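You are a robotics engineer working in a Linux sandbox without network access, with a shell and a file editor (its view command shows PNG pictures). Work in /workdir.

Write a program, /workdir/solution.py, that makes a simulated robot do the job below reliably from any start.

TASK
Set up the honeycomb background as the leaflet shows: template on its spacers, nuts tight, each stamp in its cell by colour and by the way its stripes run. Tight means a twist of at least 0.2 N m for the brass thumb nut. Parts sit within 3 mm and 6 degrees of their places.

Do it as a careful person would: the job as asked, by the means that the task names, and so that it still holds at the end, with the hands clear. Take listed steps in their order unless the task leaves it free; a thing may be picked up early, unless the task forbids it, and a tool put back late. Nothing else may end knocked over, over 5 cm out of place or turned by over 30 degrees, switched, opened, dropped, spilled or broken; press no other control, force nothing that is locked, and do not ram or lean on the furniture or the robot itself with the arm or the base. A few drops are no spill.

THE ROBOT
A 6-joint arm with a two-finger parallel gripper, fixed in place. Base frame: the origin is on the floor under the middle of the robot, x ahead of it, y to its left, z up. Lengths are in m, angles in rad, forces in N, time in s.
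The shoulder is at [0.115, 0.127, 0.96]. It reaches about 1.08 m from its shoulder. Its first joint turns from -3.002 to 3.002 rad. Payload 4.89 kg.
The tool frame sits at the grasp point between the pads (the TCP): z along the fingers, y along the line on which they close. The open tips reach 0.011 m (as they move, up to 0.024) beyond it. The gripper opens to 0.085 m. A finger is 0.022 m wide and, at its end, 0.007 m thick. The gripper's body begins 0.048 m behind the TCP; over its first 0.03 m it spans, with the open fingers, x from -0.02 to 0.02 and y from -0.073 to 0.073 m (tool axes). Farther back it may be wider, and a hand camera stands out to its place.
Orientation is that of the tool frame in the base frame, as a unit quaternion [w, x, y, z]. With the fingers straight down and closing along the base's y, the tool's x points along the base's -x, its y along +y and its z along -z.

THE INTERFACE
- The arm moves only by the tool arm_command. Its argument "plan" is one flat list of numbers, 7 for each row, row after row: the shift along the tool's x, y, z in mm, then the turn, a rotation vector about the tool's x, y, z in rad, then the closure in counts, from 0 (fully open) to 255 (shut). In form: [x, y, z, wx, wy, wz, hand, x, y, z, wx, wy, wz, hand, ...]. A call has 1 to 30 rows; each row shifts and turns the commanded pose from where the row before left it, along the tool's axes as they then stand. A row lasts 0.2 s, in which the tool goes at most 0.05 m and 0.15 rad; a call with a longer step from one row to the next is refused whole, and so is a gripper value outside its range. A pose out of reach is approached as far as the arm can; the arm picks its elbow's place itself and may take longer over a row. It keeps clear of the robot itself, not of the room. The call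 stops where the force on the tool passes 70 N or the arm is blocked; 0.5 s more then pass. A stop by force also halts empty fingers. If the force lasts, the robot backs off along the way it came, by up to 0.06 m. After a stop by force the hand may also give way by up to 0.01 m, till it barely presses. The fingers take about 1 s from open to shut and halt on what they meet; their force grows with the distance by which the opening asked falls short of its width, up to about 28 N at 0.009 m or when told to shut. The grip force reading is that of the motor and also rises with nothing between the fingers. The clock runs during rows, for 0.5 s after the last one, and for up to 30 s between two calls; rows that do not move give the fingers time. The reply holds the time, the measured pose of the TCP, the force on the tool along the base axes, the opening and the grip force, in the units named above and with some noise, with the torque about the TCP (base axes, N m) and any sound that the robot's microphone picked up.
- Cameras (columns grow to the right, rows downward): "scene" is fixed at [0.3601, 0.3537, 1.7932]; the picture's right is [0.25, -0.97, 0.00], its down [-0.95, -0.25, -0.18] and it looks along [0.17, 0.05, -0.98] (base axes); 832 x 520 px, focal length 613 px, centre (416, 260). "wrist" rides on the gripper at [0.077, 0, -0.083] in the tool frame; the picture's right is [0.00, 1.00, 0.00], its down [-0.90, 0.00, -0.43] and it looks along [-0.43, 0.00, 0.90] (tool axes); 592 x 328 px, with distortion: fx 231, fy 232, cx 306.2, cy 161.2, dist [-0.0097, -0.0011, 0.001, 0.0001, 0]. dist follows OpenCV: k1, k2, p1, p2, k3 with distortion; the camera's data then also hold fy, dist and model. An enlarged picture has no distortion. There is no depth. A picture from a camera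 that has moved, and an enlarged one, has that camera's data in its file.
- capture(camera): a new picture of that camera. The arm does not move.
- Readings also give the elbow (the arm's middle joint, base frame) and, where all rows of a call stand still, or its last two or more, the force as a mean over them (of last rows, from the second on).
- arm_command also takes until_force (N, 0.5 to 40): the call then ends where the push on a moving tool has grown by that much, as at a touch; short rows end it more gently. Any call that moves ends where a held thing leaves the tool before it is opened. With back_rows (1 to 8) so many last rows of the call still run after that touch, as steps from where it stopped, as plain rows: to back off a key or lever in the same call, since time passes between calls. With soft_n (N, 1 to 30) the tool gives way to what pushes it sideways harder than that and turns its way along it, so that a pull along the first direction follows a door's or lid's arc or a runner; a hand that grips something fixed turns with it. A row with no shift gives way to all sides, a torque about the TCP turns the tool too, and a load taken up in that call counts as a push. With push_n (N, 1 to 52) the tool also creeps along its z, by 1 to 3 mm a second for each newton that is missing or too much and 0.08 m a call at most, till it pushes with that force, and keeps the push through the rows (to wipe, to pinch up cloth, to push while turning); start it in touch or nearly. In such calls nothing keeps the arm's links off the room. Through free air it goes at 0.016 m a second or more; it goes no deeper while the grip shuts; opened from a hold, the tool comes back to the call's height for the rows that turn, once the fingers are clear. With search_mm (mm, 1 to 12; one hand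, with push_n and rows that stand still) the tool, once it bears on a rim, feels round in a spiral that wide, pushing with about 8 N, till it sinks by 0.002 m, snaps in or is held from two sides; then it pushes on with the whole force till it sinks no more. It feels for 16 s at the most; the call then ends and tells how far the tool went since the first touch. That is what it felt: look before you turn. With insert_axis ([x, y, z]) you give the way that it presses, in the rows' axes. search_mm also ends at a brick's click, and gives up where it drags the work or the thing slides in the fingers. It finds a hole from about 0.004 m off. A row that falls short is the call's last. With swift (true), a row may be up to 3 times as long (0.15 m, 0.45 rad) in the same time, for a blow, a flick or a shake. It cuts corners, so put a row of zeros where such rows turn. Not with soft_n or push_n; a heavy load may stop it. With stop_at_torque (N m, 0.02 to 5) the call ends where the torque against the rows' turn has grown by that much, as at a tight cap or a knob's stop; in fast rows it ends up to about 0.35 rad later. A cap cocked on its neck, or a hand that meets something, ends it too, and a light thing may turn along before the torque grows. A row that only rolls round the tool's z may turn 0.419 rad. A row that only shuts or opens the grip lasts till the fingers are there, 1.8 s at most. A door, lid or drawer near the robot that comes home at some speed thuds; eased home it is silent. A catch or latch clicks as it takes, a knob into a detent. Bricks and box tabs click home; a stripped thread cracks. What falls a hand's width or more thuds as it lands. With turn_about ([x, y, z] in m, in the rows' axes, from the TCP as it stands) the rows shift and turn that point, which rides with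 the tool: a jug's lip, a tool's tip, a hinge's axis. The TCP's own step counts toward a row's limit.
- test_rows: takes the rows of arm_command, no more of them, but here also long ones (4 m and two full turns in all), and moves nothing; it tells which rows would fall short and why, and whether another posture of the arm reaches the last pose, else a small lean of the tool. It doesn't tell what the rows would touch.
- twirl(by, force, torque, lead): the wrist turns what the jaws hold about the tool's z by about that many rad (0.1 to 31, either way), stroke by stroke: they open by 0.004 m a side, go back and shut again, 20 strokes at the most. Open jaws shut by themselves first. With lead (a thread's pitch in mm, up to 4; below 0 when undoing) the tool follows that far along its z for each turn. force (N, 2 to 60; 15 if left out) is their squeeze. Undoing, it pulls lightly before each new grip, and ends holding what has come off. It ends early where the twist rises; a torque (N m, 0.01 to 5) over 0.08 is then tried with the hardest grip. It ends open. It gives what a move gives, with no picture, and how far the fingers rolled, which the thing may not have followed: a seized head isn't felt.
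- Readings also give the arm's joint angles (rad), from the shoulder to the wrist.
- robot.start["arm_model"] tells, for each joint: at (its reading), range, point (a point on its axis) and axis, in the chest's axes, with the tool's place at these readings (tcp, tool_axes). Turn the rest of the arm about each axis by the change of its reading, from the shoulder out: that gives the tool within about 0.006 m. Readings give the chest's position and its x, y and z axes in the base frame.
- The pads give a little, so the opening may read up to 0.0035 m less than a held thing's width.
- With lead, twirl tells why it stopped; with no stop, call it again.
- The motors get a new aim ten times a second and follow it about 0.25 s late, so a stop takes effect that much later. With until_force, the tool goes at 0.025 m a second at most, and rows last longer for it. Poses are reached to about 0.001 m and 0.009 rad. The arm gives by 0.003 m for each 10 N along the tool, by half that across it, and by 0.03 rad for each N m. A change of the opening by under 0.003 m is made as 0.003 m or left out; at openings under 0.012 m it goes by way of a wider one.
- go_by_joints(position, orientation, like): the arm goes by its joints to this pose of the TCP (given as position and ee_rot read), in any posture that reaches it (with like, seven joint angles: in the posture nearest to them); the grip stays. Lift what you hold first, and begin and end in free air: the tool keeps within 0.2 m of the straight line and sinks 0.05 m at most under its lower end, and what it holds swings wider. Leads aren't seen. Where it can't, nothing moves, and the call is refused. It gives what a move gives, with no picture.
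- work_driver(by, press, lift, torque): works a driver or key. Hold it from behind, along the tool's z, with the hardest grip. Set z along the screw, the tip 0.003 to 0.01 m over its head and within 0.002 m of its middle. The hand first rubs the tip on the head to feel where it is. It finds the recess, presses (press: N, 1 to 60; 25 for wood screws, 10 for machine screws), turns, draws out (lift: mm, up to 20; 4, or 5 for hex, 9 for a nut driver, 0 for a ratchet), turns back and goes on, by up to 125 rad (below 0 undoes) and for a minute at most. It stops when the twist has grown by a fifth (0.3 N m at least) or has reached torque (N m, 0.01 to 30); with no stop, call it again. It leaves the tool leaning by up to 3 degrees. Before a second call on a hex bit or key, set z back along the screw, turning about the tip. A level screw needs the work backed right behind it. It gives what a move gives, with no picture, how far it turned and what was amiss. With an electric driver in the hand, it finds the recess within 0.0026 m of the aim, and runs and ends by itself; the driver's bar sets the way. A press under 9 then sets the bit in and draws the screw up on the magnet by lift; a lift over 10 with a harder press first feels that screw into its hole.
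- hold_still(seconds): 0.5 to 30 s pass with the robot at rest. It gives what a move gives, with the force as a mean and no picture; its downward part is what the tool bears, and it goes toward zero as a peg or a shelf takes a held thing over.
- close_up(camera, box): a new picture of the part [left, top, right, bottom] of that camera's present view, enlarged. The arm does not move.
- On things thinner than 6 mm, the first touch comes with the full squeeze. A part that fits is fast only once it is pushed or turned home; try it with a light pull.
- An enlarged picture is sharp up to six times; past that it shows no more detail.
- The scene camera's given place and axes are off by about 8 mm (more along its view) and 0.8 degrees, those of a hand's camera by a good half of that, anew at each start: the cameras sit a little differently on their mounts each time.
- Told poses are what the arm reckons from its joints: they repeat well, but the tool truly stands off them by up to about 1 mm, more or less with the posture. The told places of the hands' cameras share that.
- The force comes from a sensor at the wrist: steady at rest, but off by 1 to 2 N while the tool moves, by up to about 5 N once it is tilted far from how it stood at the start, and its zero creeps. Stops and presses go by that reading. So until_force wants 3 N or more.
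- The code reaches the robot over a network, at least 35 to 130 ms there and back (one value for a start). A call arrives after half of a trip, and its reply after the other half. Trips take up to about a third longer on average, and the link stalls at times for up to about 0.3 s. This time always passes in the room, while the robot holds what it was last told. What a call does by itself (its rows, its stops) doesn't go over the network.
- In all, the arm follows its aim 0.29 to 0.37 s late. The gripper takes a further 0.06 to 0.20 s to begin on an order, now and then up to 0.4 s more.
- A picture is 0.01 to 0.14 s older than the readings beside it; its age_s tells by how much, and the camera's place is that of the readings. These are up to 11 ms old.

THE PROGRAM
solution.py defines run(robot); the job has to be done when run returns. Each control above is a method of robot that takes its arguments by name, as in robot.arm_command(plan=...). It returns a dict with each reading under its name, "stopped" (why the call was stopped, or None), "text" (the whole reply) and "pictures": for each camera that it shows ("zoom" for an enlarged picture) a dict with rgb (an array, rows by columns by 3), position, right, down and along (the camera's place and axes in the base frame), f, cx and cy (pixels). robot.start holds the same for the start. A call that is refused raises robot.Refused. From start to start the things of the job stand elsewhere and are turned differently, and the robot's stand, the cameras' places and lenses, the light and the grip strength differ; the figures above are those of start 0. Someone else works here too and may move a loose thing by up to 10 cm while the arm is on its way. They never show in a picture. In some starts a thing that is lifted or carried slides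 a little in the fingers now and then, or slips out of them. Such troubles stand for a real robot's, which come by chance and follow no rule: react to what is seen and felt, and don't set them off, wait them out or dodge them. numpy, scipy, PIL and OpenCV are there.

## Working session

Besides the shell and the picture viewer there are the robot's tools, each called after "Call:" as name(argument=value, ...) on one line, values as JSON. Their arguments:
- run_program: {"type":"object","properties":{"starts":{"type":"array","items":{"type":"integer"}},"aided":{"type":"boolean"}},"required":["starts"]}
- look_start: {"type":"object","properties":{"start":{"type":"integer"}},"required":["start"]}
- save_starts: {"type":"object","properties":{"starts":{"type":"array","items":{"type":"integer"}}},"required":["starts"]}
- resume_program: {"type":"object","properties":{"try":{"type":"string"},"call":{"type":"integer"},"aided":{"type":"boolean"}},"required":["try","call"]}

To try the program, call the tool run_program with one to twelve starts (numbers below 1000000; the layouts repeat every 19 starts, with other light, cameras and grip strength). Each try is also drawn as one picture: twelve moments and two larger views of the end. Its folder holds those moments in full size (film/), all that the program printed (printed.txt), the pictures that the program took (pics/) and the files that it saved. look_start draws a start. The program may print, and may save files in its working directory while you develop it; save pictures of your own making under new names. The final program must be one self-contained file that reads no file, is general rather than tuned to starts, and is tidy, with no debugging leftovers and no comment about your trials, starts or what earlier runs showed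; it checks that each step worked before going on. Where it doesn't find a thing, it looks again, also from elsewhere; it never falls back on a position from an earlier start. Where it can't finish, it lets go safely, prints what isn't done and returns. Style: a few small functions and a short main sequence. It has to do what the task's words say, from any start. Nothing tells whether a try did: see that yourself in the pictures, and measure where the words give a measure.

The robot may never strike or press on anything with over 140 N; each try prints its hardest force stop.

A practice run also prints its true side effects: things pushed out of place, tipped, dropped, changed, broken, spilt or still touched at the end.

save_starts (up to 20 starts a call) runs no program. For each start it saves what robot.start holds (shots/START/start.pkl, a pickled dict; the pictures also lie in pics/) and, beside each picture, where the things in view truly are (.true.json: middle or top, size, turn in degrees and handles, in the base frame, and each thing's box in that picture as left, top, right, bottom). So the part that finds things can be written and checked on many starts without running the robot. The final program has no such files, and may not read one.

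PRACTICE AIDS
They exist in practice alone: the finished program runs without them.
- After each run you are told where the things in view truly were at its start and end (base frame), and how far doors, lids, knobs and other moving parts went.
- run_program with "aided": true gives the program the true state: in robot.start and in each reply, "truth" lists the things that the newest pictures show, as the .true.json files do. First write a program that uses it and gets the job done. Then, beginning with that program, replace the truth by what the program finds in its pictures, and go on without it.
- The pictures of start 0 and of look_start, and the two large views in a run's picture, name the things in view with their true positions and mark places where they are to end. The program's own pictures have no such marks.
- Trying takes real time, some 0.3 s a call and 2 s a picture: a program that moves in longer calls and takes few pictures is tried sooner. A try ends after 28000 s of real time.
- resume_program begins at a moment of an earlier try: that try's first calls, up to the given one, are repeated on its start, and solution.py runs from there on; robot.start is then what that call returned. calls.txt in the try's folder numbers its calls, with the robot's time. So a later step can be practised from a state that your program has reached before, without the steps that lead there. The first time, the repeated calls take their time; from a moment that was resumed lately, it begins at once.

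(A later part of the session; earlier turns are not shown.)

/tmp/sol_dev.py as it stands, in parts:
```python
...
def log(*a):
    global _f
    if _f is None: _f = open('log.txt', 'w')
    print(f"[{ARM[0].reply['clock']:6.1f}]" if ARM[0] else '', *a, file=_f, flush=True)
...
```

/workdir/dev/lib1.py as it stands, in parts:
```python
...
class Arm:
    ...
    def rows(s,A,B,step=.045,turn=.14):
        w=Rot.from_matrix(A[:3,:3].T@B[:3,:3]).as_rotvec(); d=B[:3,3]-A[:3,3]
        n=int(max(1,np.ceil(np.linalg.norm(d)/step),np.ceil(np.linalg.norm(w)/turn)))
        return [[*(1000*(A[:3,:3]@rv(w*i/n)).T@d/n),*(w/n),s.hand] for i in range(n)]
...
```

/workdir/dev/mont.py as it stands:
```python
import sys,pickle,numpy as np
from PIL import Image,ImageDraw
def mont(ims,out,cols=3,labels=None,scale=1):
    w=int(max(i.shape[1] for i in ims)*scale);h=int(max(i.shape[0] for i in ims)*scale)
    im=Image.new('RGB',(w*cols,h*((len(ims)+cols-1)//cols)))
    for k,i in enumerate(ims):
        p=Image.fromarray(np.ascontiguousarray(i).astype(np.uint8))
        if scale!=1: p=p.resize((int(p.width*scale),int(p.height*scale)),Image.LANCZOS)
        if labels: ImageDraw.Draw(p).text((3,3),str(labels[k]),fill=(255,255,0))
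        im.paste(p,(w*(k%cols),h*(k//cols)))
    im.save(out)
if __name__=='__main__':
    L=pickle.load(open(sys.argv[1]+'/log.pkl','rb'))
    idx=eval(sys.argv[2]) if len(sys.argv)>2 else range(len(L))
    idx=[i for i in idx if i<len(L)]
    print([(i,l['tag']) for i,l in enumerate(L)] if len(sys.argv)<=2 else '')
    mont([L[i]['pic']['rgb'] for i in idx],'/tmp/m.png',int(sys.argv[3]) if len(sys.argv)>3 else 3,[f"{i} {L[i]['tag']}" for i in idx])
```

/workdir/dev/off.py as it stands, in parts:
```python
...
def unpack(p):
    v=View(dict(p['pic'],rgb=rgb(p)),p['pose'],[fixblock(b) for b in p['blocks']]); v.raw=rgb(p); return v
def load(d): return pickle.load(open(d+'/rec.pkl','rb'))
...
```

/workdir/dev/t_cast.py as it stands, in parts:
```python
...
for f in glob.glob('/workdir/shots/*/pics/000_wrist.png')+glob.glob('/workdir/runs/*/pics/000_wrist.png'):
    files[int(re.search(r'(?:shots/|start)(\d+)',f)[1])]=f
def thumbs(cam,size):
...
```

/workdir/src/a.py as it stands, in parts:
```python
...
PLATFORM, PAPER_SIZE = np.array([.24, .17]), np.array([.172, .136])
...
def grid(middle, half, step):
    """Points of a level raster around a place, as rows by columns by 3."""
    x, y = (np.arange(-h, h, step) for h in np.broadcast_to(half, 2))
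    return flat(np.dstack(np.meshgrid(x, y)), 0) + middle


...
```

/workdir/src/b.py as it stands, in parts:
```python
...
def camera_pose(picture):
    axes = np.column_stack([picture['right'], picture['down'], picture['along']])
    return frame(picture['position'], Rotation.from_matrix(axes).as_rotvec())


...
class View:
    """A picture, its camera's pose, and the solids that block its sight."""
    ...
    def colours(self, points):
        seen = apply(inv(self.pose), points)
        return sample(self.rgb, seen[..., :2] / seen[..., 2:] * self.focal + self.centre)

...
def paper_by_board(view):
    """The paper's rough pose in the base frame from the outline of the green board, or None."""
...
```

View /tmp/m.png

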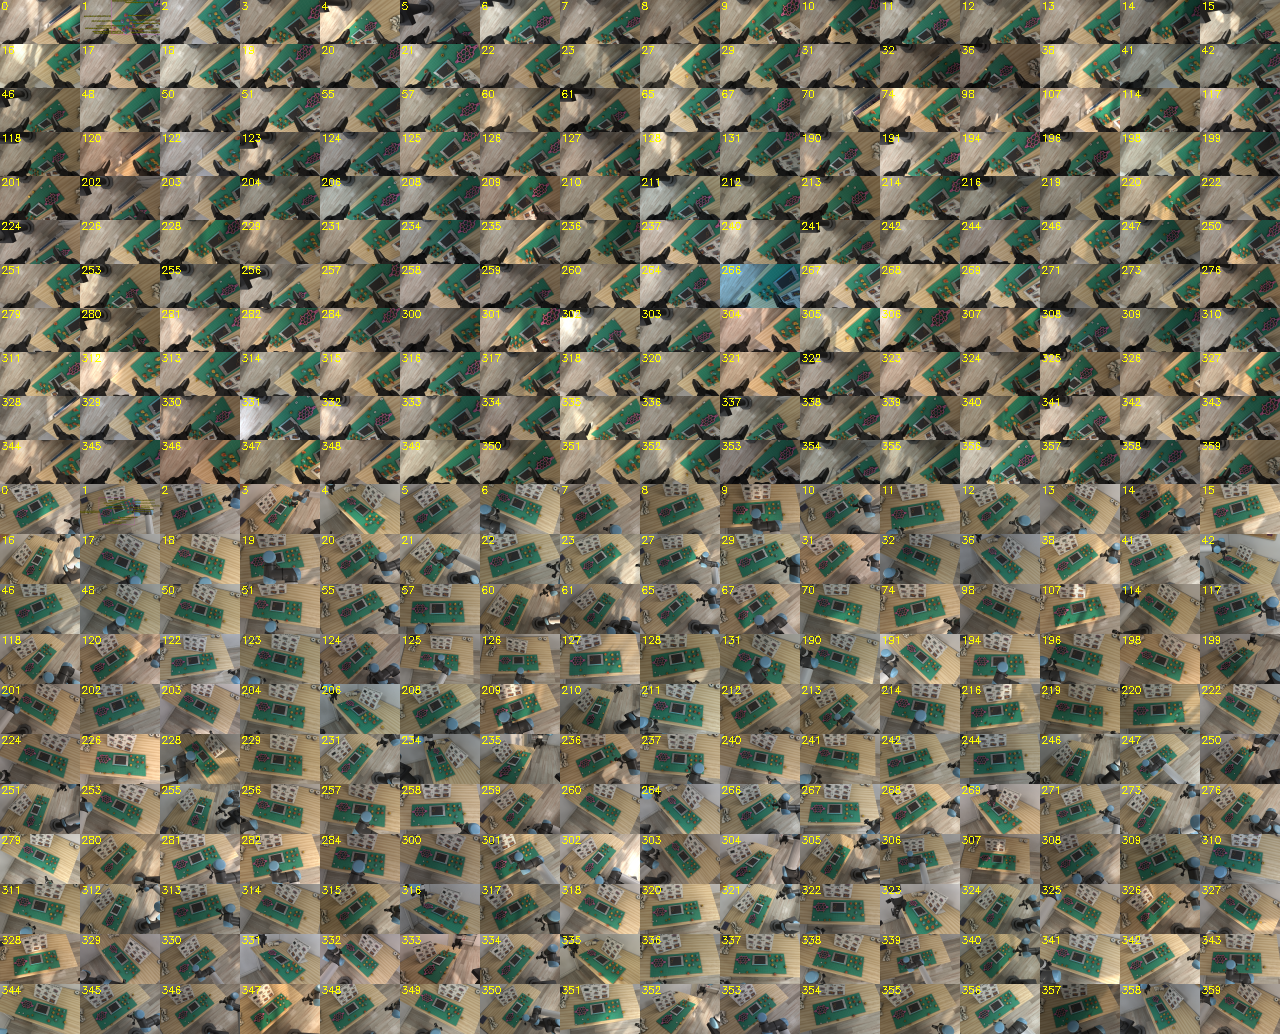

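```bash
cd /workdir; export OMP_NUM_THREADS=1; cat > dev/t_wb.py <<'E'
exec(open('/workdir/dev/off.py').read())
import os
D={}
for d in sorted(glob.glob('runs/0[12]*')):
    if not os.path.exists(d+'/rec.pkl'): continue
    s=int(d.split('start')[1])
    if s in D: continue
    try: R=load(d); L=[r for r in R if r['tag']=='look']
    except Exception: continue
    if len(L)<9 or L[0].get('who')!='locate_paper': continue
    D[s]=[l['view'] for l in L[:11]]
pickle.dump(D,open('/tmp/first.pkl','wb')); print(len(D))
E
python dev/t_wb.py; cat > /tmp/t7.py <<'E'
exec(open('/workdir/dev/off.py').read())
D=pickle.load(open('/tmp/first.pkl','rb')); rows={}
def ch(c): c=c.reshape(-1,3); c=c[~np.isnan(c).any(1)]; return np.median(np.log((c[:,[0,2]]+.002)/(c[:,[1]]+.002)),0)
for s,L in D.items():
    v=unpack(L[0]); P=grid(0,PLATFORM/2,.003).reshape(-1,3); border=P[(abs(P[:,0])>.092)&(abs(P[:,0])<.113)&(abs(P[:,1])<.06)]
    rows[s]=np.r_[ch(v.colours(grid(0,(.06,.045),.002))),ch(v.colours(border)),ch(v.colours(P)),ch(v.colours(grid((0,-.15,-.011),(.15,.04),.003))),ch(v.colours(grid((-.25,.16,-.02),(.05,.025),.003)))]
A=np.array([r for s,r in rows.items() if s!=266]); print('paper, border, platform, mat, wood'); print('med',np.median(A,0)); print('std',A.std(0)); print('min',A.min(0)); print('max',A.max(0)); print(266,rows[266]-np.median(A,0)); print(120,rows.get(120,0)-np.median(A,0))
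for k in range(5): print(k,'residual std',(A-np.tile(A[:,2*k:2*k+2],5)).std(0).round(3).tolist())
E
python /tmp/t7.py
```

```text
65
paper, border, platform, mat, wood
med [ 0.03 -0.01  0.03 -0.04  0.03 -0.02 -0.86 -0.23  0.05 -0.11]
std [0.03 0.04 0.12 0.04 0.03 0.03 0.04 0.03 0.05 0.09]
min [-0.08 -0.08 -0.8  -0.21 -0.08 -0.09 -0.97 -0.33 -0.06 -0.33]
max [ 0.13  0.07  0.11  0.04  0.13  0.05 -0.78 -0.16  0.19 -0.  ]
266 [-0.48  0.27 -0.39  0.25 -0.47  0.27 -0.48  0.25 -0.49  0.12]
120 [-0.03  0.01 -0.03  0.04 -0.03  0.02  0.86  0.23 -0.05  0.11]
0 residual std [0.0, 0.0, 0.11699999868869781, 0.03200000151991844, 0.004000000189989805, 0.004000000189989805, 0.029999999329447746, 0.009999999776482582, 0.029999999329447746, 0.07000000029802322]
1 residual std [0.11699999868869781, 0.03200000151991844, 0.0, 0.0, 0.11500000208616257, 0.028999999165534973, 0.125, 0.03500000014901161, 0.12999999523162842, 0.07500000298023224]
2 residual std [0.004000000189989805, 0.004000000189989805, 0.11500000208616257, 0.028999999165534973, 0.0, 0.0, 0.028999999165534973, 0.010999999940395355, 0.03200000151991844, 0.07100000232458115]
3 residual std [0.029999999329447746, 0.009999999776482582, 0.125, 0.03500000014901161, 0.028999999165534973, 0.010999999940395355, 0.0, 0.0, 0.04699999839067459, 0.07100000232458115]
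4 residual std [0.029999999329447746, 0.07000000029802322, 0.12999999523162842, 0.07500000298023224, 0.03200000151991844, 0.07100000232458115, 0.04699999839067459, 0.07100000232458115, 0.0, 0.0]
```

```bash
cd /workdir; export OMP_NUM_THREADS=1; cat > /tmp/t8.py <<'E'
exec(open('/workdir/dev/off.py').read())
import re,json
files={}
for f in glob.glob('/workdir/runs/*/pics/000_scene.png')+glob.glob('/workdir/shots/*/pics/000_scene.png'):
    files[int(re.search(r'(?:shots/|start)(\d+)',f)[1])]=f
P={}
for s,f in files.items():
    j=json.load(open(f[:-3]+'json')); P[s]=dict(j,rgb=cv2.imread(f)[...,::-1].copy())
def tint(c): c=c.reshape(-1,3)+.002; return np.nanmedian(c/c[:,1:2],axis=0)
T=np.array([tint(p['rgb']/255) for p in P.values()]); print(np.median(T,0),T.std(0),T.min(0),T.max(0)); U=np.median(T,0)
def est(p,g):
    v=View(p,camera_pose(p)); v.rgb=np.float32(v.rgb*g); return paper_by_board(v)
raw={s:est(p,1) for s,p in P.items()}; 
lay={k:np.median([r[:3,3] for s,r in raw.items() if s%19==k and r is not None],0) for k in range(19)}
def rep(name,res):
    e={s:norm(r[:3,3]-lay[s%19])*1000 for s,r in res.items() if r is not None}
    print(name,'none',[s for s,r in res.items() if r is None][:12],sum(r is None for r in res.values()),'median',round(np.median(list(e.values()) or [0])),'worst',[(s,round(v)) for s,v in sorted(e.items(),key=lambda x:-x[1])[:6]])
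rep('raw',raw)
rep('grey',{s:est(p,U/tint(p['rgb']/255)) for s,p in P.items()})
for g in ((.62,1,1.3),(.8,1,1.15),(1.3,1,.8),(1.6,1,.7)): rep(g,{s:est(p,np.array(g)) for s,p in P.items()})
E
python /tmp/t8.py
```

```text
[1.07 1.   0.84] [0.04 0.   0.05] [0.96 1.   0.75] [1.19 1.   0.96]
raw none [] 0 median 14 worst [(281, 84), (211, 34), (41, 33), (306, 32), (220, 31), (16, 31)]
grey none [] 0 median 14 worst [(281, 105), (42, 36), (211, 33), (41, 32), (306, 32), (220, 31)]
(0.62, 1, 1.3) none [213, 268, 276, 118, 3, 242, 255, 224, 196, 17, 226, 240] 175 median 16 worst [(347, 16)]
(0.8, 1, 1.15) none [255, 17, 240, 214, 122, 206, 266, 190, 2, 211, 271, 247] 90 median 17 worst [(61, 1468), (337, 56), (317, 42), (339, 40), (242, 36), (340, 33)]
(1.3, 1, 0.8) none [213, 268, 276, 118, 3, 242, 255, 224, 196, 226, 240, 214] 151 median 21 worst [(247, 2114), (350, 1685), (4, 611), (98, 610), (341, 68), (117, 54)]
(1.6, 1, 0.7) none [213, 268, 276, 118, 3, 242, 255, 224, 196, 17, 226, 240] 176 median 0 worst []
```

```bash
cd /workdir; wc -l src/*.py; cat src/a.py src/b.py
```

```text
  210 src/a.py
  150 src/b.py
  104 src/c.py
   91 src/d.py
  167 src/e.py
  246 src/f.py
   38 src/g.py
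 1006 total
"""Sets up the honeycomb background: spacers, template, thumb nuts, then the stamps row by row.

All places are in the work frame: origin in the middle of the paper, x to the right, y to the back.
Parts are found by colour and measured by fitting their edges to pictures of the hand camera.
"""
from dataclasses import dataclass
from itertools import pairwise, product

import cv2
import numpy as np
from numpy.linalg import inv, norm
from scipy.ndimage import maximum_filter, maximum_filter1d
from scipy.spatial.transform import Rotation

BOARD, BOARD_MIDDLE = np.array([.78, .33]), np.array([0, -.045, -.011])
PLATFORM, PAPER_SIZE = np.array([.24, .17]), np.array([.172, .136])
TABLE_HEIGHT, TEMPLATE_TOP, STUD_HEIGHT = -.020, .018, .031
STUDS, RULER = (-.1, .1), -.0776
CELLS = [(.04 * (i - (count - 1) / 2), .03464 * row) for row, count in ((1, 3), (0, 4), (-1, 3))
         for i in range(count)]
DOWN = np.array([[0, -1, 0, 0], [-1, 0, 0, 0], [0, 0, -1, 0], [0, 0, 0, 1.]])
SLIGHT = .36  # the most that the hand may lean against a part which it seats
CHANCE = np.random.default_rng(0)
COLOURS = {  # lowest and highest hue, saturation and value
    'mat': ((135, .35, .1), (172, 1, 9)),
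    'wood': ((22, .2, .2), (50, .56, 9)),
    'white': ((0, 0, .3), (360, .27, 9)),
    'pink': ((295, .25, .15), (352, 1, 9)),
    'gold': ((30, .48, .15), (60, 1, 9)),
    'copper': ((4, .5, .15), (26, 1, 9)),
    'teal': ((130, .2, .15), (210, 1, 9)),
}


class Missed(Exception):
    """An attempt went wrong, and the step has to begin again."""


class Unfinished(Exception):
    """A step cannot be done."""


# ---------------------------------------------------------------- geometry

def frame(place=(0, 0, 0), turn=(0, 0, 0)):
    pose = np.eye(4)
    pose[:3, :3], pose[:3, 3] = Rotation.from_rotvec(turn).as_matrix(), place
    return pose


def spun(angle):
    return frame(turn=(0, 0, angle))


def pitched(angle):
    return frame(turn=(0, angle, 0))


def raised(pose, height):
    return frame((0, 0, height)) @ pose


def at_height(pose, height):
    return raised(pose, height - pose[2, 3])


def turn_of(pose):
    return Rotation.from_matrix(pose[:3, :3]).as_rotvec()


def tilt_of(pose):
    return np.arccos(np.clip(pose[2, 2], -1, 1))


def between(start, end, share):
    turned = start @ frame(turn=turn_of(inv(start) @ end) * share)
    return frame((end - start)[:3, 3] * share) @ turned


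def apply(pose, points):
    return np.asarray(points) @ pose[:3, :3].T + pose[:3, 3]


def unit(vectors):
    return vectors / (norm(vectors, axis=-1, keepdims=True) + 1e-12)


def ring(sides, radius, middle=(0, 0)):
    angles = (np.arange(sides) + .5) * 2 * np.pi / sides
    return np.c_[np.cos(angles), np.sin(angles)] * radius + middle


def hexagon(across, middle=(0, 0)):
    return ring(6, across / 3 ** .5, middle)


def rectangle(size):
    return np.array([(1, 1), (-1, 1), (-1, -1), (1, -1)]) * size / 2


def flat(points, height):
    return np.concatenate([points, np.full_like(points[..., :1], height)], axis=-1)


def grid(middle, half, step):
    """Points of a level raster around a place, as rows by columns by 3."""
    x, y = (np.arange(-h, h, step) for h in np.broadcast_to(half, 2))
    return flat(np.dstack(np.meshgrid(x, y)), 0) + middle


def solid(corners, bottom, top):
    """The planes of a convex prism; a point inside is below all of them."""
    normals = unit(np.cross(flat(np.roll(corners, -1, 0) - corners, 0), (0, 0, 1)))
    sides = np.c_[normals, -(normals[:, :2] * corners).sum(1)]
    return np.vstack([sides, (0, 0, 1, -top), (0, 0, -1, bottom)])


def hidden(points, eye, solids):
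    """Which points have one of the solids between them and the eye."""
    rays, covered = unit(eye - points), np.zeros(points.shape[:-1], bool)
    for planes in solids:
        slope = rays @ planes[:, :3].T + 1e-12
        crossing = -(points @ planes[:, :3].T + planes[:, 3] + .0002) / slope
        enters = np.where(slope < 0, crossing, 0).max(-1)
        covered |= enters < np.where(slope > 0, crossing, 1).min(-1)
    return covered


FIELD = grid((0, -.05, 0), (.52, .25), .002)  # the raster of a relief: the heights of what is on the table


def clearances(relief, points):
    """How high the points are above a relief."""
    cells = np.round((points - FIELD[0, 0])[..., :2] / .002).astype(int).clip(0, np.array(relief.T.shape) - 1)
    return points[..., 2] - relief[cells[..., 1], cells[..., 0]]


def edges(corners, bottom, top, sharp=False, hollow=False, spacing=.004):
    """Points on a prism's edges, each with its direction and the normals of the faces beside it.

    An edge counts where it is in outline; a sharp top rim counts from everywhere.
    """
    runs, up, found = flat(np.roll(corners, -1, 0) - corners, 0), np.array([0, 0, 1.]), []
    normals = unit(np.cross(runs, up)) * (-1 if hollow else 1)
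    for corner, run, normal, before in zip(corners, runs, normals, np.roll(normals, 1, 0)):
        count = int(np.ceil(norm(run) / spacing))
        for share in (np.arange(count) + .5) / count:
            found.append((flat(corner, top) + share * run, unit(run), up, -up if sharp else normal))
            if top > bottom:
                found.append((flat(corner, bottom) + share * run, unit(run), -up, normal))
        for height in np.arange(bottom + .001, top, .002):
            found.append((flat(corner, height), up, normal, before))
    return np.array(found)


def rim(corners, height):
    return edges(corners, height, height, sharp=True)


def template_edges():
    """The template's outline, the walls of its cells and the rims of its holes."""
    outer = np.vstack([edges(hexagon(.0522, cell), 0, .008, spacing=.006) for cell in CELLS])
    outer = outer[(norm(outer[:, :1, :2] - CELLS, axis=2).min(1) > .026) & (abs(outer[:, 0, 1]) > .015)]
    ears = np.vstack([edges(ring(24, .015, (x, 0)), 0, .008) for x in STUDS])
    found = np.vstack([outer, ears[abs(ears[:, 0, 0]) > .1]]
                      + [edges(hexagon(.0346, cell), 0, .0065, hollow=True, spacing=.01) for cell in CELLS]
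                      + [rim(ring(12, .0041, (x, 0)), .008) for x in STUDS])
    return found[found[:, 1, 2] == 0]


@dataclass(eq=False)
class Shape:
    """A part's model, with its foot at the origin."""
    name: str
    bodies: list  # prisms: corners, bottom, top, and whether the top rim is sharp
    rims: list  # further edges, as of holes and labels
    size: float = 0  # its largest extent
    area: float = 0  # of its coloured patch from above, in square millimetres
    heart: float = 0  # the height at which that patch seems to lie
    width: float = 0  # between the pads
    grasp: float = 0  # the height at which the pads hold it
    depth: float = 0  # how far their tips reach past that
    entry: float = STUD_HEIGHT  # the height of its foot where it meets its stud or cell
    folds: int = 36  # in how many ways it may be turned in its seat
    cover: list = None  # outlines and heights of prisms that cover it in its seat

    def __post_init__(self):
        self.cover = self.cover or [(ends + .0015 * unit(ends), top + .003) for ends, _, top, *_ in self.bodies]
        self.solids = [solid(*body[:3]) for body in self.bodies]
        self.edges = np.vstack([edges(*body) for body in self.bodies] + self.rims)


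PAPER = Shape('paper', [], [rim(rectangle(PAPER_SIZE), 0)])
SPACER = Shape('spacer', [(ring(32, .0101), 0, .0102, True)],
               [rim(ring(32, .0101), 0), rim(ring(24, .0044), 0), rim(ring(24, .0044), .0102)],
               size=.022, area=280, heart=.006, width=.02, grasp=.005, depth=.0035)
NUT = Shape('thumb nut', [(ring(32, .0138), .006, .0151, True), (ring(32, .0086), 0, .008)],
            [rim(ring(32, .0138), .006), rim(ring(64, .0042), 0), rim(ring(64, .0042), .016)],
            size=.03, area=480, heart=.0105, width=.027, grasp=.011, depth=.006)
STAMP = Shape('stamp', [(hexagon(.0342), .0035, .024), (ring(32, .0075), .024, .049)],
              [rim(hexagon(.0316), .0244)],
              size=.05, area=950, heart=.028, width=.015, grasp=.04, depth=.01, entry=TEMPLATE_TOP, folds=6)
TEMPLATE = Shape('template', [], [template_edges()],
                 size=.23, area=11000, heart=.009, width=.006, grasp=.004, depth=.007, folds=2,
                 cover=[(hexagon(.0522, cell), .008) for cell in CELLS]
                 + [(ring(12, .015, (x, 0)), .008) for x in STUDS])
TEMPLATE_SLAB = solid(rectangle(np.array([.23, .13])), 0, .008)
RULER_SLAB = solid(rectangle(np.array([.225, .015])) + (0, RULER), -.001, .001)


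# ---------------------------------------------------------------- pictures

def camera_pose(picture):
    axes = np.column_stack([picture['right'], picture['down'], picture['along']])
    return frame(picture['position'], Rotation.from_matrix(axes).as_rotvec())


def sample(image, pixels):
    table = pixels.reshape(len(pixels), -1, 2).astype(np.float32)
    values = cv2.remap(image, table, None, cv2.INTER_LINEAR, borderValue=(np.nan,) * 3)
    return values.reshape(*pixels.shape[:-1], 3)


def coloured(rgb, name):
    hsv = cv2.cvtColor(np.nan_to_num(rgb).reshape(-1, 1, 3), cv2.COLOR_RGB2HSV).reshape(rgb.shape)
    low, high = COLOURS[name]
    return ((hsv >= low) & (hsv <= high)).all(-1)


def cleaned(mask, gap, thinnest):
    """A mask with its narrow gaps closed and its thin parts taken away."""
    closed = cv2.morphologyEx(np.uint8(mask), cv2.MORPH_CLOSE, np.ones((gap, gap)))
    return cv2.morphologyEx(closed, cv2.MORPH_OPEN, np.ones((thinnest, thinnest)))


def blobs(mask, gap, thinnest):
    """The patches of a mask as arrays of (column, row), the largest first."""
    count, labels = cv2.connectedComponents(cleaned(mask, gap, thinnest))
    patches = [np.argwhere(labels == label)[:, ::-1] for label in range(1, count)]
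    return sorted(patches, key=len, reverse=True)


class View:
    """A picture, its camera's pose, and the solids that block its sight."""

    def __init__(self, picture, pose, blocks=()):
        self.pose, self.blocks = pose, list(blocks)
        self.focal, self.centre = picture['f'], np.array([picture['cx'], picture['cy']]) - .5
        self.rgb = cv2.GaussianBlur(np.float32(picture['rgb'] / 255), (0, 0), .7)

    def colours(self, points):
        seen = apply(inv(self.pose), points)
        return sample(self.rgb, seen[..., :2] / seen[..., 2:] * self.focal + self.centre)

    def rays(self, pixels):
        return flat((pixels - self.centre) / self.focal, 1) @ self.pose[:3, :3].T

    def unblocked(self, points, mask, level=None):
        """The mask less the points whose rays meet a block on their way to them, or else down to a level."""
        eye, rays = self.pose[:3, 3], points[mask] - self.pose[:3, 3]
        lengths = 1 if level is None else (level - eye[2]) / rays[:, 2:]
        mask[mask] = ~hidden(eye + rays * lengths, eye, self.blocks)
        return mask


def match(view, shape, pose, reach):
    """Seeks a picture edge within reach of each visible model point.

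    Returns the points, the directions sought in, the offsets found and how clear each edge is.
    """
    eye = apply(inv(pose), view.pose[:3, 3])
    sides = np.einsum('nk,njk->nj', eye - shape.edges[:, 0], shape.edges[:, 2:])
    points, runs = shape.edges[sides.prod(1) < 0, :2].transpose(1, 0, 2)
    shown = ~hidden(points, eye, shape.solids + [planes @ pose for planes in view.blocks])
    points, runs = points[shown], runs[shown]
    if not len(points):
        return points, points, np.zeros(0), np.zeros(0)
    across = unit(np.cross(runs, eye - points))
    pixel = norm(eye) / view.focal
    step = max(reach / 8, pixel)
    offsets = np.arange(-10, 11) * step
    lines = points[:, None] + across[:, None] * offsets[:, None]
    strips = np.stack([lines + runs[:, None] * pixel * k for k in (-2, 0, 2)], axis=2)
    tones = np.sqrt(view.colours(apply(pose, strips))).mean(2)
    contrast = np.nan_to_num(norm(tones[:, 2:] - tones[:, :-2], axis=2))
    before, peak, after = contrast[:, :-2], contrast[:, 1:-1], contrast[:, 2:]
    places = offsets[2:-2] + step * (before - after) / 2 / np.minimum(before - 2 * peak + after, -1e-6)
    clear = ((peak >= before) & (peak > after)) * peak ** 2 / (peak ** 2 + .025 ** 2)
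    best = np.arange(len(points)), np.argmax(clear * peak ** .5 * np.exp(-(places / reach) ** 2), 1)
    return points, across, places[best], clear[best]


def agreement(view, shape, pose):
    """The share of a shape's edges in sight that the view bears out."""
    _, _, offsets, clear = match(view, shape, pose, .0006)
    return clear @ np.exp(-(offsets / .0004) ** 2) / max(len(clear), 1)


def levers(points, directions):
    """How far a small shift and turn moves each point along its direction."""
    return np.c_[directions, np.cross(points, directions)]


def solve(slopes, offsets, weights, scale, damping):
    """Damped least squares that gives little weight to offsets beyond the scale."""
    change = np.zeros(slopes.shape[1])
    for loose in (3, 1.5, 1):
        trust = weights / (1 + ((offsets - slopes @ change) / scale / loose) ** 2)
        change = np.linalg.solve(slopes.T * trust @ slopes + np.diag(damping), slopes.T * trust @ offsets)
    return change


def fit(views, shape, pose, widest=.004):
    """Moves a shape onto its edges in the views, seeking them ever more narrowly.

    Returns the pose and the share of edges that agree, counted in the direction where it is least.
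    """
    for reach in (reach for reach in (.006, .004, .003, .002, .0015, .001, .0006, .0006) if reach <= widest):
        points, across, offsets, clear = map(np.concatenate, zip(*(match(v, shape, pose, reach) for v in views)))
        change = solve(levers(points, across), offsets, clear, reach / 3, [.01] * 3 + [reach ** 2 * 20] * 3)
        pose = pose @ frame(change[:3], change[3:])
    agreeing = clear * np.exp(-((offsets - levers(points, across) @ change) / max(.0004, shape.size / 350)) ** 2)
    facing = (across @ pose[:2, :3].T @ ring(12, 1).T) ** 4
    return pose, (agreeing @ facing / np.maximum(facing.sum(0), 36 if len(views) > 1 else 6)).min()


def calibrate(views):
    """From views of the paper: the hand camera's error, the paper's pose and the share that agrees."""
    told, error, paper = [view.pose for view in views], np.eye(4), np.eye(4)
    for reach in (.012, .012, .008, .004, .002, .001, .001):
        terms = []
        for view, pose in zip(views, told):
            view.pose = pose @ error
            points, across, offsets, clear = match(view, PAPER, paper, reach)
            seen = inv(view.pose) @ paper
            slopes = np.c_[-levers(apply(seen, points), across @ seen[:3, :3].T), levers(points, across)]
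            terms.append((slopes[:, [0, 1, 2, 3, 4, 5, 6, 7, 8, 11]], offsets, clear))
        slopes, offsets, clear = map(np.concatenate, zip(*terms))
        change = solve(slopes, offsets, clear, reach / 3, [1e-4] * 10)
        error, paper = error @ frame(change[:3], change[3:6]), paper @ frame(change[6:9], (0, 0, change[9]))
    return error, paper, np.mean(clear * (abs(offsets) < .0006))


def paper_by_board(view):
    """The paper's rough pose in the base frame from the outline of the green board, or None."""
    patches = blobs(coloured(view.rgb, 'mat'), 1, 3)
    if not patches or len(patches[0]) < 2000:
        return None
    rays = view.rays(np.vstack([patch for patch in patches if len(patch) > len(patches[0]) / 10]))
    middle, size, angle = cv2.minAreaRect(np.float32(rays[:, :2] / -rays[:, 2:]))
    scales = BOARD / sorted(size, reverse=True)
    if abs(scales[0] / scales[1] - 1) > .15:
        return None
    heading = np.radians(angle + 90 * (size[1] > size[0]))
    board = frame(view.pose[:3, 3] + scales.min() * np.r_[middle, -1], (0, 0, heading))
    if board[:2, 1] @ board[:2, 3] < 0:
        board = board @ spun(np.pi)
    return board @ frame(-BOARD_MIDDLE)
```

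```bash
cd /workdir; cat src/c.py src/d.py
```

```text
# ---------------------------------------------------------------- the arm

def tip_reach(opening):
    """How far the fingertips stand beyond the grasp point."""
    return (.05715 ** 2 - (opening / 2 - .0055) ** 2) ** .5 - .03315


def finger_solids(opening):
    tip, half = tip_reach(opening), opening / 2
    planes = np.array([(1, 0, .12, -.012 - .12 * tip), (-1, 0, .12, -.012 - .12 * tip), (0, 0, 1, -tip - .001),
                       (0, 0, -1, -.1), (0, -1, 0, half - .001), (0, 1, .7, -half - .014 - .7 * tip)])
    return [planes, planes * (1, -1, 1, 1)]


class Arm:
    """The robot, moved and read in the work frame."""

    def __init__(self, robot):
        self.robot, self.reply, self.closure = robot, robot.start, 0
        self.origin, self.camera_error = np.eye(4), np.eye(4)
        self.held = np.eye(4)  # the pose of the gripped part in the tool
        self.relief = TABLE_HEIGHT + 4 * np.maximum(FIELD[..., 1] - .14, 0)  # the leaflet is behind the board
        self.blocks, self.surveys = [], {}
        self.near = self.source = np.array([0, -.2, 0])  # where a part was last, and where it was taken from
        self.mount = inv(self.pose) @ camera_pose(robot.start['pictures']['wrist'])

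    @property
    def pose(self):
        turn = Rotation.from_quat(np.roll(self.reply['ee_rot'], -1)).as_rotvec()
        return inv(self.origin) @ frame(self.reply['position'], turn)

    @property
    def opening(self):
        return self.reply['grip_width']

    def reaches(self, pose):
        """Whether the elbow and the last joint allow this pose of the tool."""
        tool = self.origin @ pose
        wrist = tool[:3, 3] - .242 * tool[:3, 2] - (.06, 0, .96)
        heading = np.arctan2(wrist[1], wrist[0]) - np.arcsin(min(1, .134 / norm(wrist[:2])))
        outward = unit(np.cross(tool[:3, 2], (-np.sin(heading), np.cos(heading), 0)))
        return .3 < norm(wrist - .1 * outward) < .812 and tool[:3, 0] @ outward < .6

    def note(self, corners, top):
        """Notes a thing that stays where it is, to be kept clear of and to be passed over in pictures."""
        planes = solid(corners, TABLE_HEIGHT, top - .0015)
        inside = (FIELD @ planes[:-2, :3].T + planes[:-2, 3] < .001).all(-1)
        self.relief[inside] = np.maximum(self.relief[inside], top)
        self.blocks.append(planes)

    def ground(self, points):
        return points - clearances(self.relief, points)[..., None] * (0, 0, 1)

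    def send(self, rows, **options):
        plan = [float(value) for row in rows for value in (*row, self.closure)]
        self.reply = self.robot.arm_command(plan=plan, **options)
        return not self.reply['stopped'] and 'out of reach' not in self.reply['text']

    def move(self, *goals, step=.04, **options):
        """Goes straight through the goals; False if something ended the move early."""
        rows, start = [], self.pose
        for goal in goals:
            shift, turn = (inv(start) @ goal)[:3, 3], turn_of(inv(start) @ goal)
            count = int(max(norm(shift) / step, norm(turn) / .14)) + 1
            rows += [(*shift @ frame(turn=turn * i / count)[:3, :3] * 1000 / count, *turn / count)
                     for i in range(count)]
            start = goal
        rows.append([0] * 6)
        return all(self.send(rows[i:i + 30], **options) for i in range(0, len(rows), 30))

    def travel(self, goal, height=.11):
        """Goes to the goal without sinking below the height, swinging the wrist in where the arm is too short."""
        for swing in (0, .3, .3, .3):
            start = frame(self.pose[:3, 3], (swing, 0, 0)) @ frame(turn=turn_of(self.pose))
            ends = [at_height(pose, height) for pose in (start, goal) if pose[2, 3] < height]
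            if self.move(start, *(end for end in ends for _ in range(2)), goal) or self.reply['stopped']:
                return

    def open_to(self, opening):
        self.closure = int(np.clip((.0852 - opening) / .0003335, 0, 255))
        self.send([[0] * 6])

    def point_at(self, target, distance, spin=0, pitch=0, roll=0):
        """Points the tool at the target from a distance, leaning outward as far as the reach needs."""
        for lean in np.arange(0, .8, .1):
            pose = (frame(target, (lean, 0, 0)) @ spun(spin) @ DOWN @ frame(turn=(roll, pitch, 0))
                    @ frame((0, 0, -distance)))
            if self.reaches(pose):
                break
        self.travel(pose)

    def look(self, target=None, field=0):
        """A picture of the hand camera, enlarged to a field so high around the target."""
        box = np.array([0, 0, 592, 328])
        if field:
            seen = apply(inv(self.pose @ self.mount @ self.camera_error), target)
            half = box[2:] / 2 * np.clip(231 * field / seen[2] / 328, 1 / 6, 1)
            middle = np.clip(231 * seen[:2] / seen[2] + (306, 161), half, box[2:] - half)
            box = np.r_[middle - half, middle + half]
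        picture = self.robot.close_up(camera='wrist', box=[int(v) for v in box])['pictures']['zoom']
        fingers = [planes @ inv(self.pose) for planes in finger_solids(self.opening)]
        return View(picture, inv(self.origin) @ camera_pose(picture) @ self.camera_error, fingers + self.blocks)


# ---------------------------------------------------------------- the workplace and the leaflet

def locate_board(arm):
    """Sets the work frame roughly by the scene camera, swinging the arm out of its view if need be."""
    picture, home = arm.robot.start['pictures']['scene'], arm.pose
    for swing in (.6, -.6, 0):
        paper = paper_by_board(View(picture, camera_pose(picture)))
        if paper is not None:
            arm.origin = paper
            return
        arm.move(raised(home, .08), raised(spun(swing) @ home, .08))
        picture = arm.robot.capture(camera='scene')['pictures']['scene']
    raise Unfinished('the green board is not to be seen')


def locate_paper(arm):
    """Puts the work frame on the paper and measures how the hand camera sits on its mount."""
    for distance in (.26, .3, .22):
        arm.point_at((0, -.09, 0), distance)
        view = arm.look()
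        view.pose = arm.origin @ view.pose
        paper = paper_by_board(view)
        if paper is not None:
            arm.origin = paper
        views = []
        for x, *angles in ((0, 0, .15, 0), (-.13, 0, 0, 0), (0, -1.3, 0, 0), (0, 0, 0, .4), (0, 0, -.35, 0),
                           (0, 0, 0, -.4), (0, 1.3, 0, 0), (.13, 0, 0, 0)):
            arm.point_at((x, -.02, 0), .13, *angles)
            views.append(arm.look((0, 0, 0), .22))
        error, paper, share = calibrate(views)
        if share > .7:
            arm.origin, arm.camera_error = arm.origin @ paper, arm.camera_error @ error
            return
    raise Unfinished('the paper on the platform is not to be made out')


def read_label(colours_at):
    """A stamp's colour, the share of its label that has it, and the heading of its stripes."""
    points = grid(0, .014, .001).reshape(-1, 3)
    points = points[abs(norm(points, axis=1) - .011) < .003]
    colours = colours_at(points)
    share, colour = max((coloured(colours, name).mean(), name) for name in ('gold', 'copper', 'teal'))
    changes = {heading: np.nansum(abs(colours_at(points + apply(spun(heading), (.003, 0, 0))) - colours))
               for heading in (0, np.pi / 3, -np.pi / 3)}
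    return colour, share, min(changes, key=changes.get)


def drawings(view):
    """The pink patches of a picture, the largest first."""
    patches = blobs(coloured(view.rgb, 'pink'), 9, 1)
    return [patch for patch in patches if len(patch) > 60 and np.ptp(patch, axis=0).min() > 12]


def spread(points):
    """The middle of the points' hull, and the root of its second moments."""
    m = cv2.moments(cv2.convexHull(np.float32(points)))
    moments = np.array([[m['mu20'], m['mu11']], [m['mu11'], m['mu02']]]) / m['m00']
    return np.array([m['m10'], m['m01']]) / m['m00'], np.linalg.cholesky(moments)


def read_drawing(view, patch):
    """Lays the template over a drawing. Returns how well it fits there and the labels in its cells."""
    outline = np.vstack([hexagon(.051, cell) for cell in CELLS] + [rectangle(np.array([.182, .024]))])
    walls = np.vstack([rim(hexagon(.046, cell), 0)[:, 0] for cell in CELLS])
    walls = walls[norm(walls[:, None, :2] - CELLS, axis=2).min(1) > .0229]
    ruler = np.linspace((-.08, RULER, 0), (.08, RULER, 0), 20)
    (middle, drawn), true = spread(patch), spread(outline * 1000)[1] / 1000

    def colours_at(points, turn):
        mapping = drawn @ spun(turn)[:2, :2] @ np.diag([1, -1]) @ inv(true)
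        return sample(view.rgb, points[:, :2] @ mapping.T + middle)

    score, turn = max((coloured(colours_at(walls, turn), 'pink').mean()
                       * coloured(colours_at(ruler, turn), 'teal').mean(), turn)
                      for turn in np.radians(np.arange(360)))
    return score, [read_label(lambda points: colours_at(points + (*cell, 0), turn)) for cell in CELLS]


def read_leaflet(arm):
    """The colour and the heading of the stripes for each cell, from the leaflet's view from above."""
    for x, distance in ((.08, .2), (.16, .17), (0, .22), (-.1, .2)):
        arm.point_at((x, .2, .03), distance, pitch=-.45)
        overview = arm.look()
        for patch in drawings(overview)[:5]:
            view = arm.look(overview.pose[:3, 3] + overview.rays(patch.mean(0)), .4)
            for score, labels in (read_drawing(view, found) for found in drawings(view)):
                if score > .45 and min(share for _, share, _ in labels) > .4:
                    return [(colour, heading) for colour, _, heading in labels]
    raise Unfinished('the leaflet is not to be read')
```

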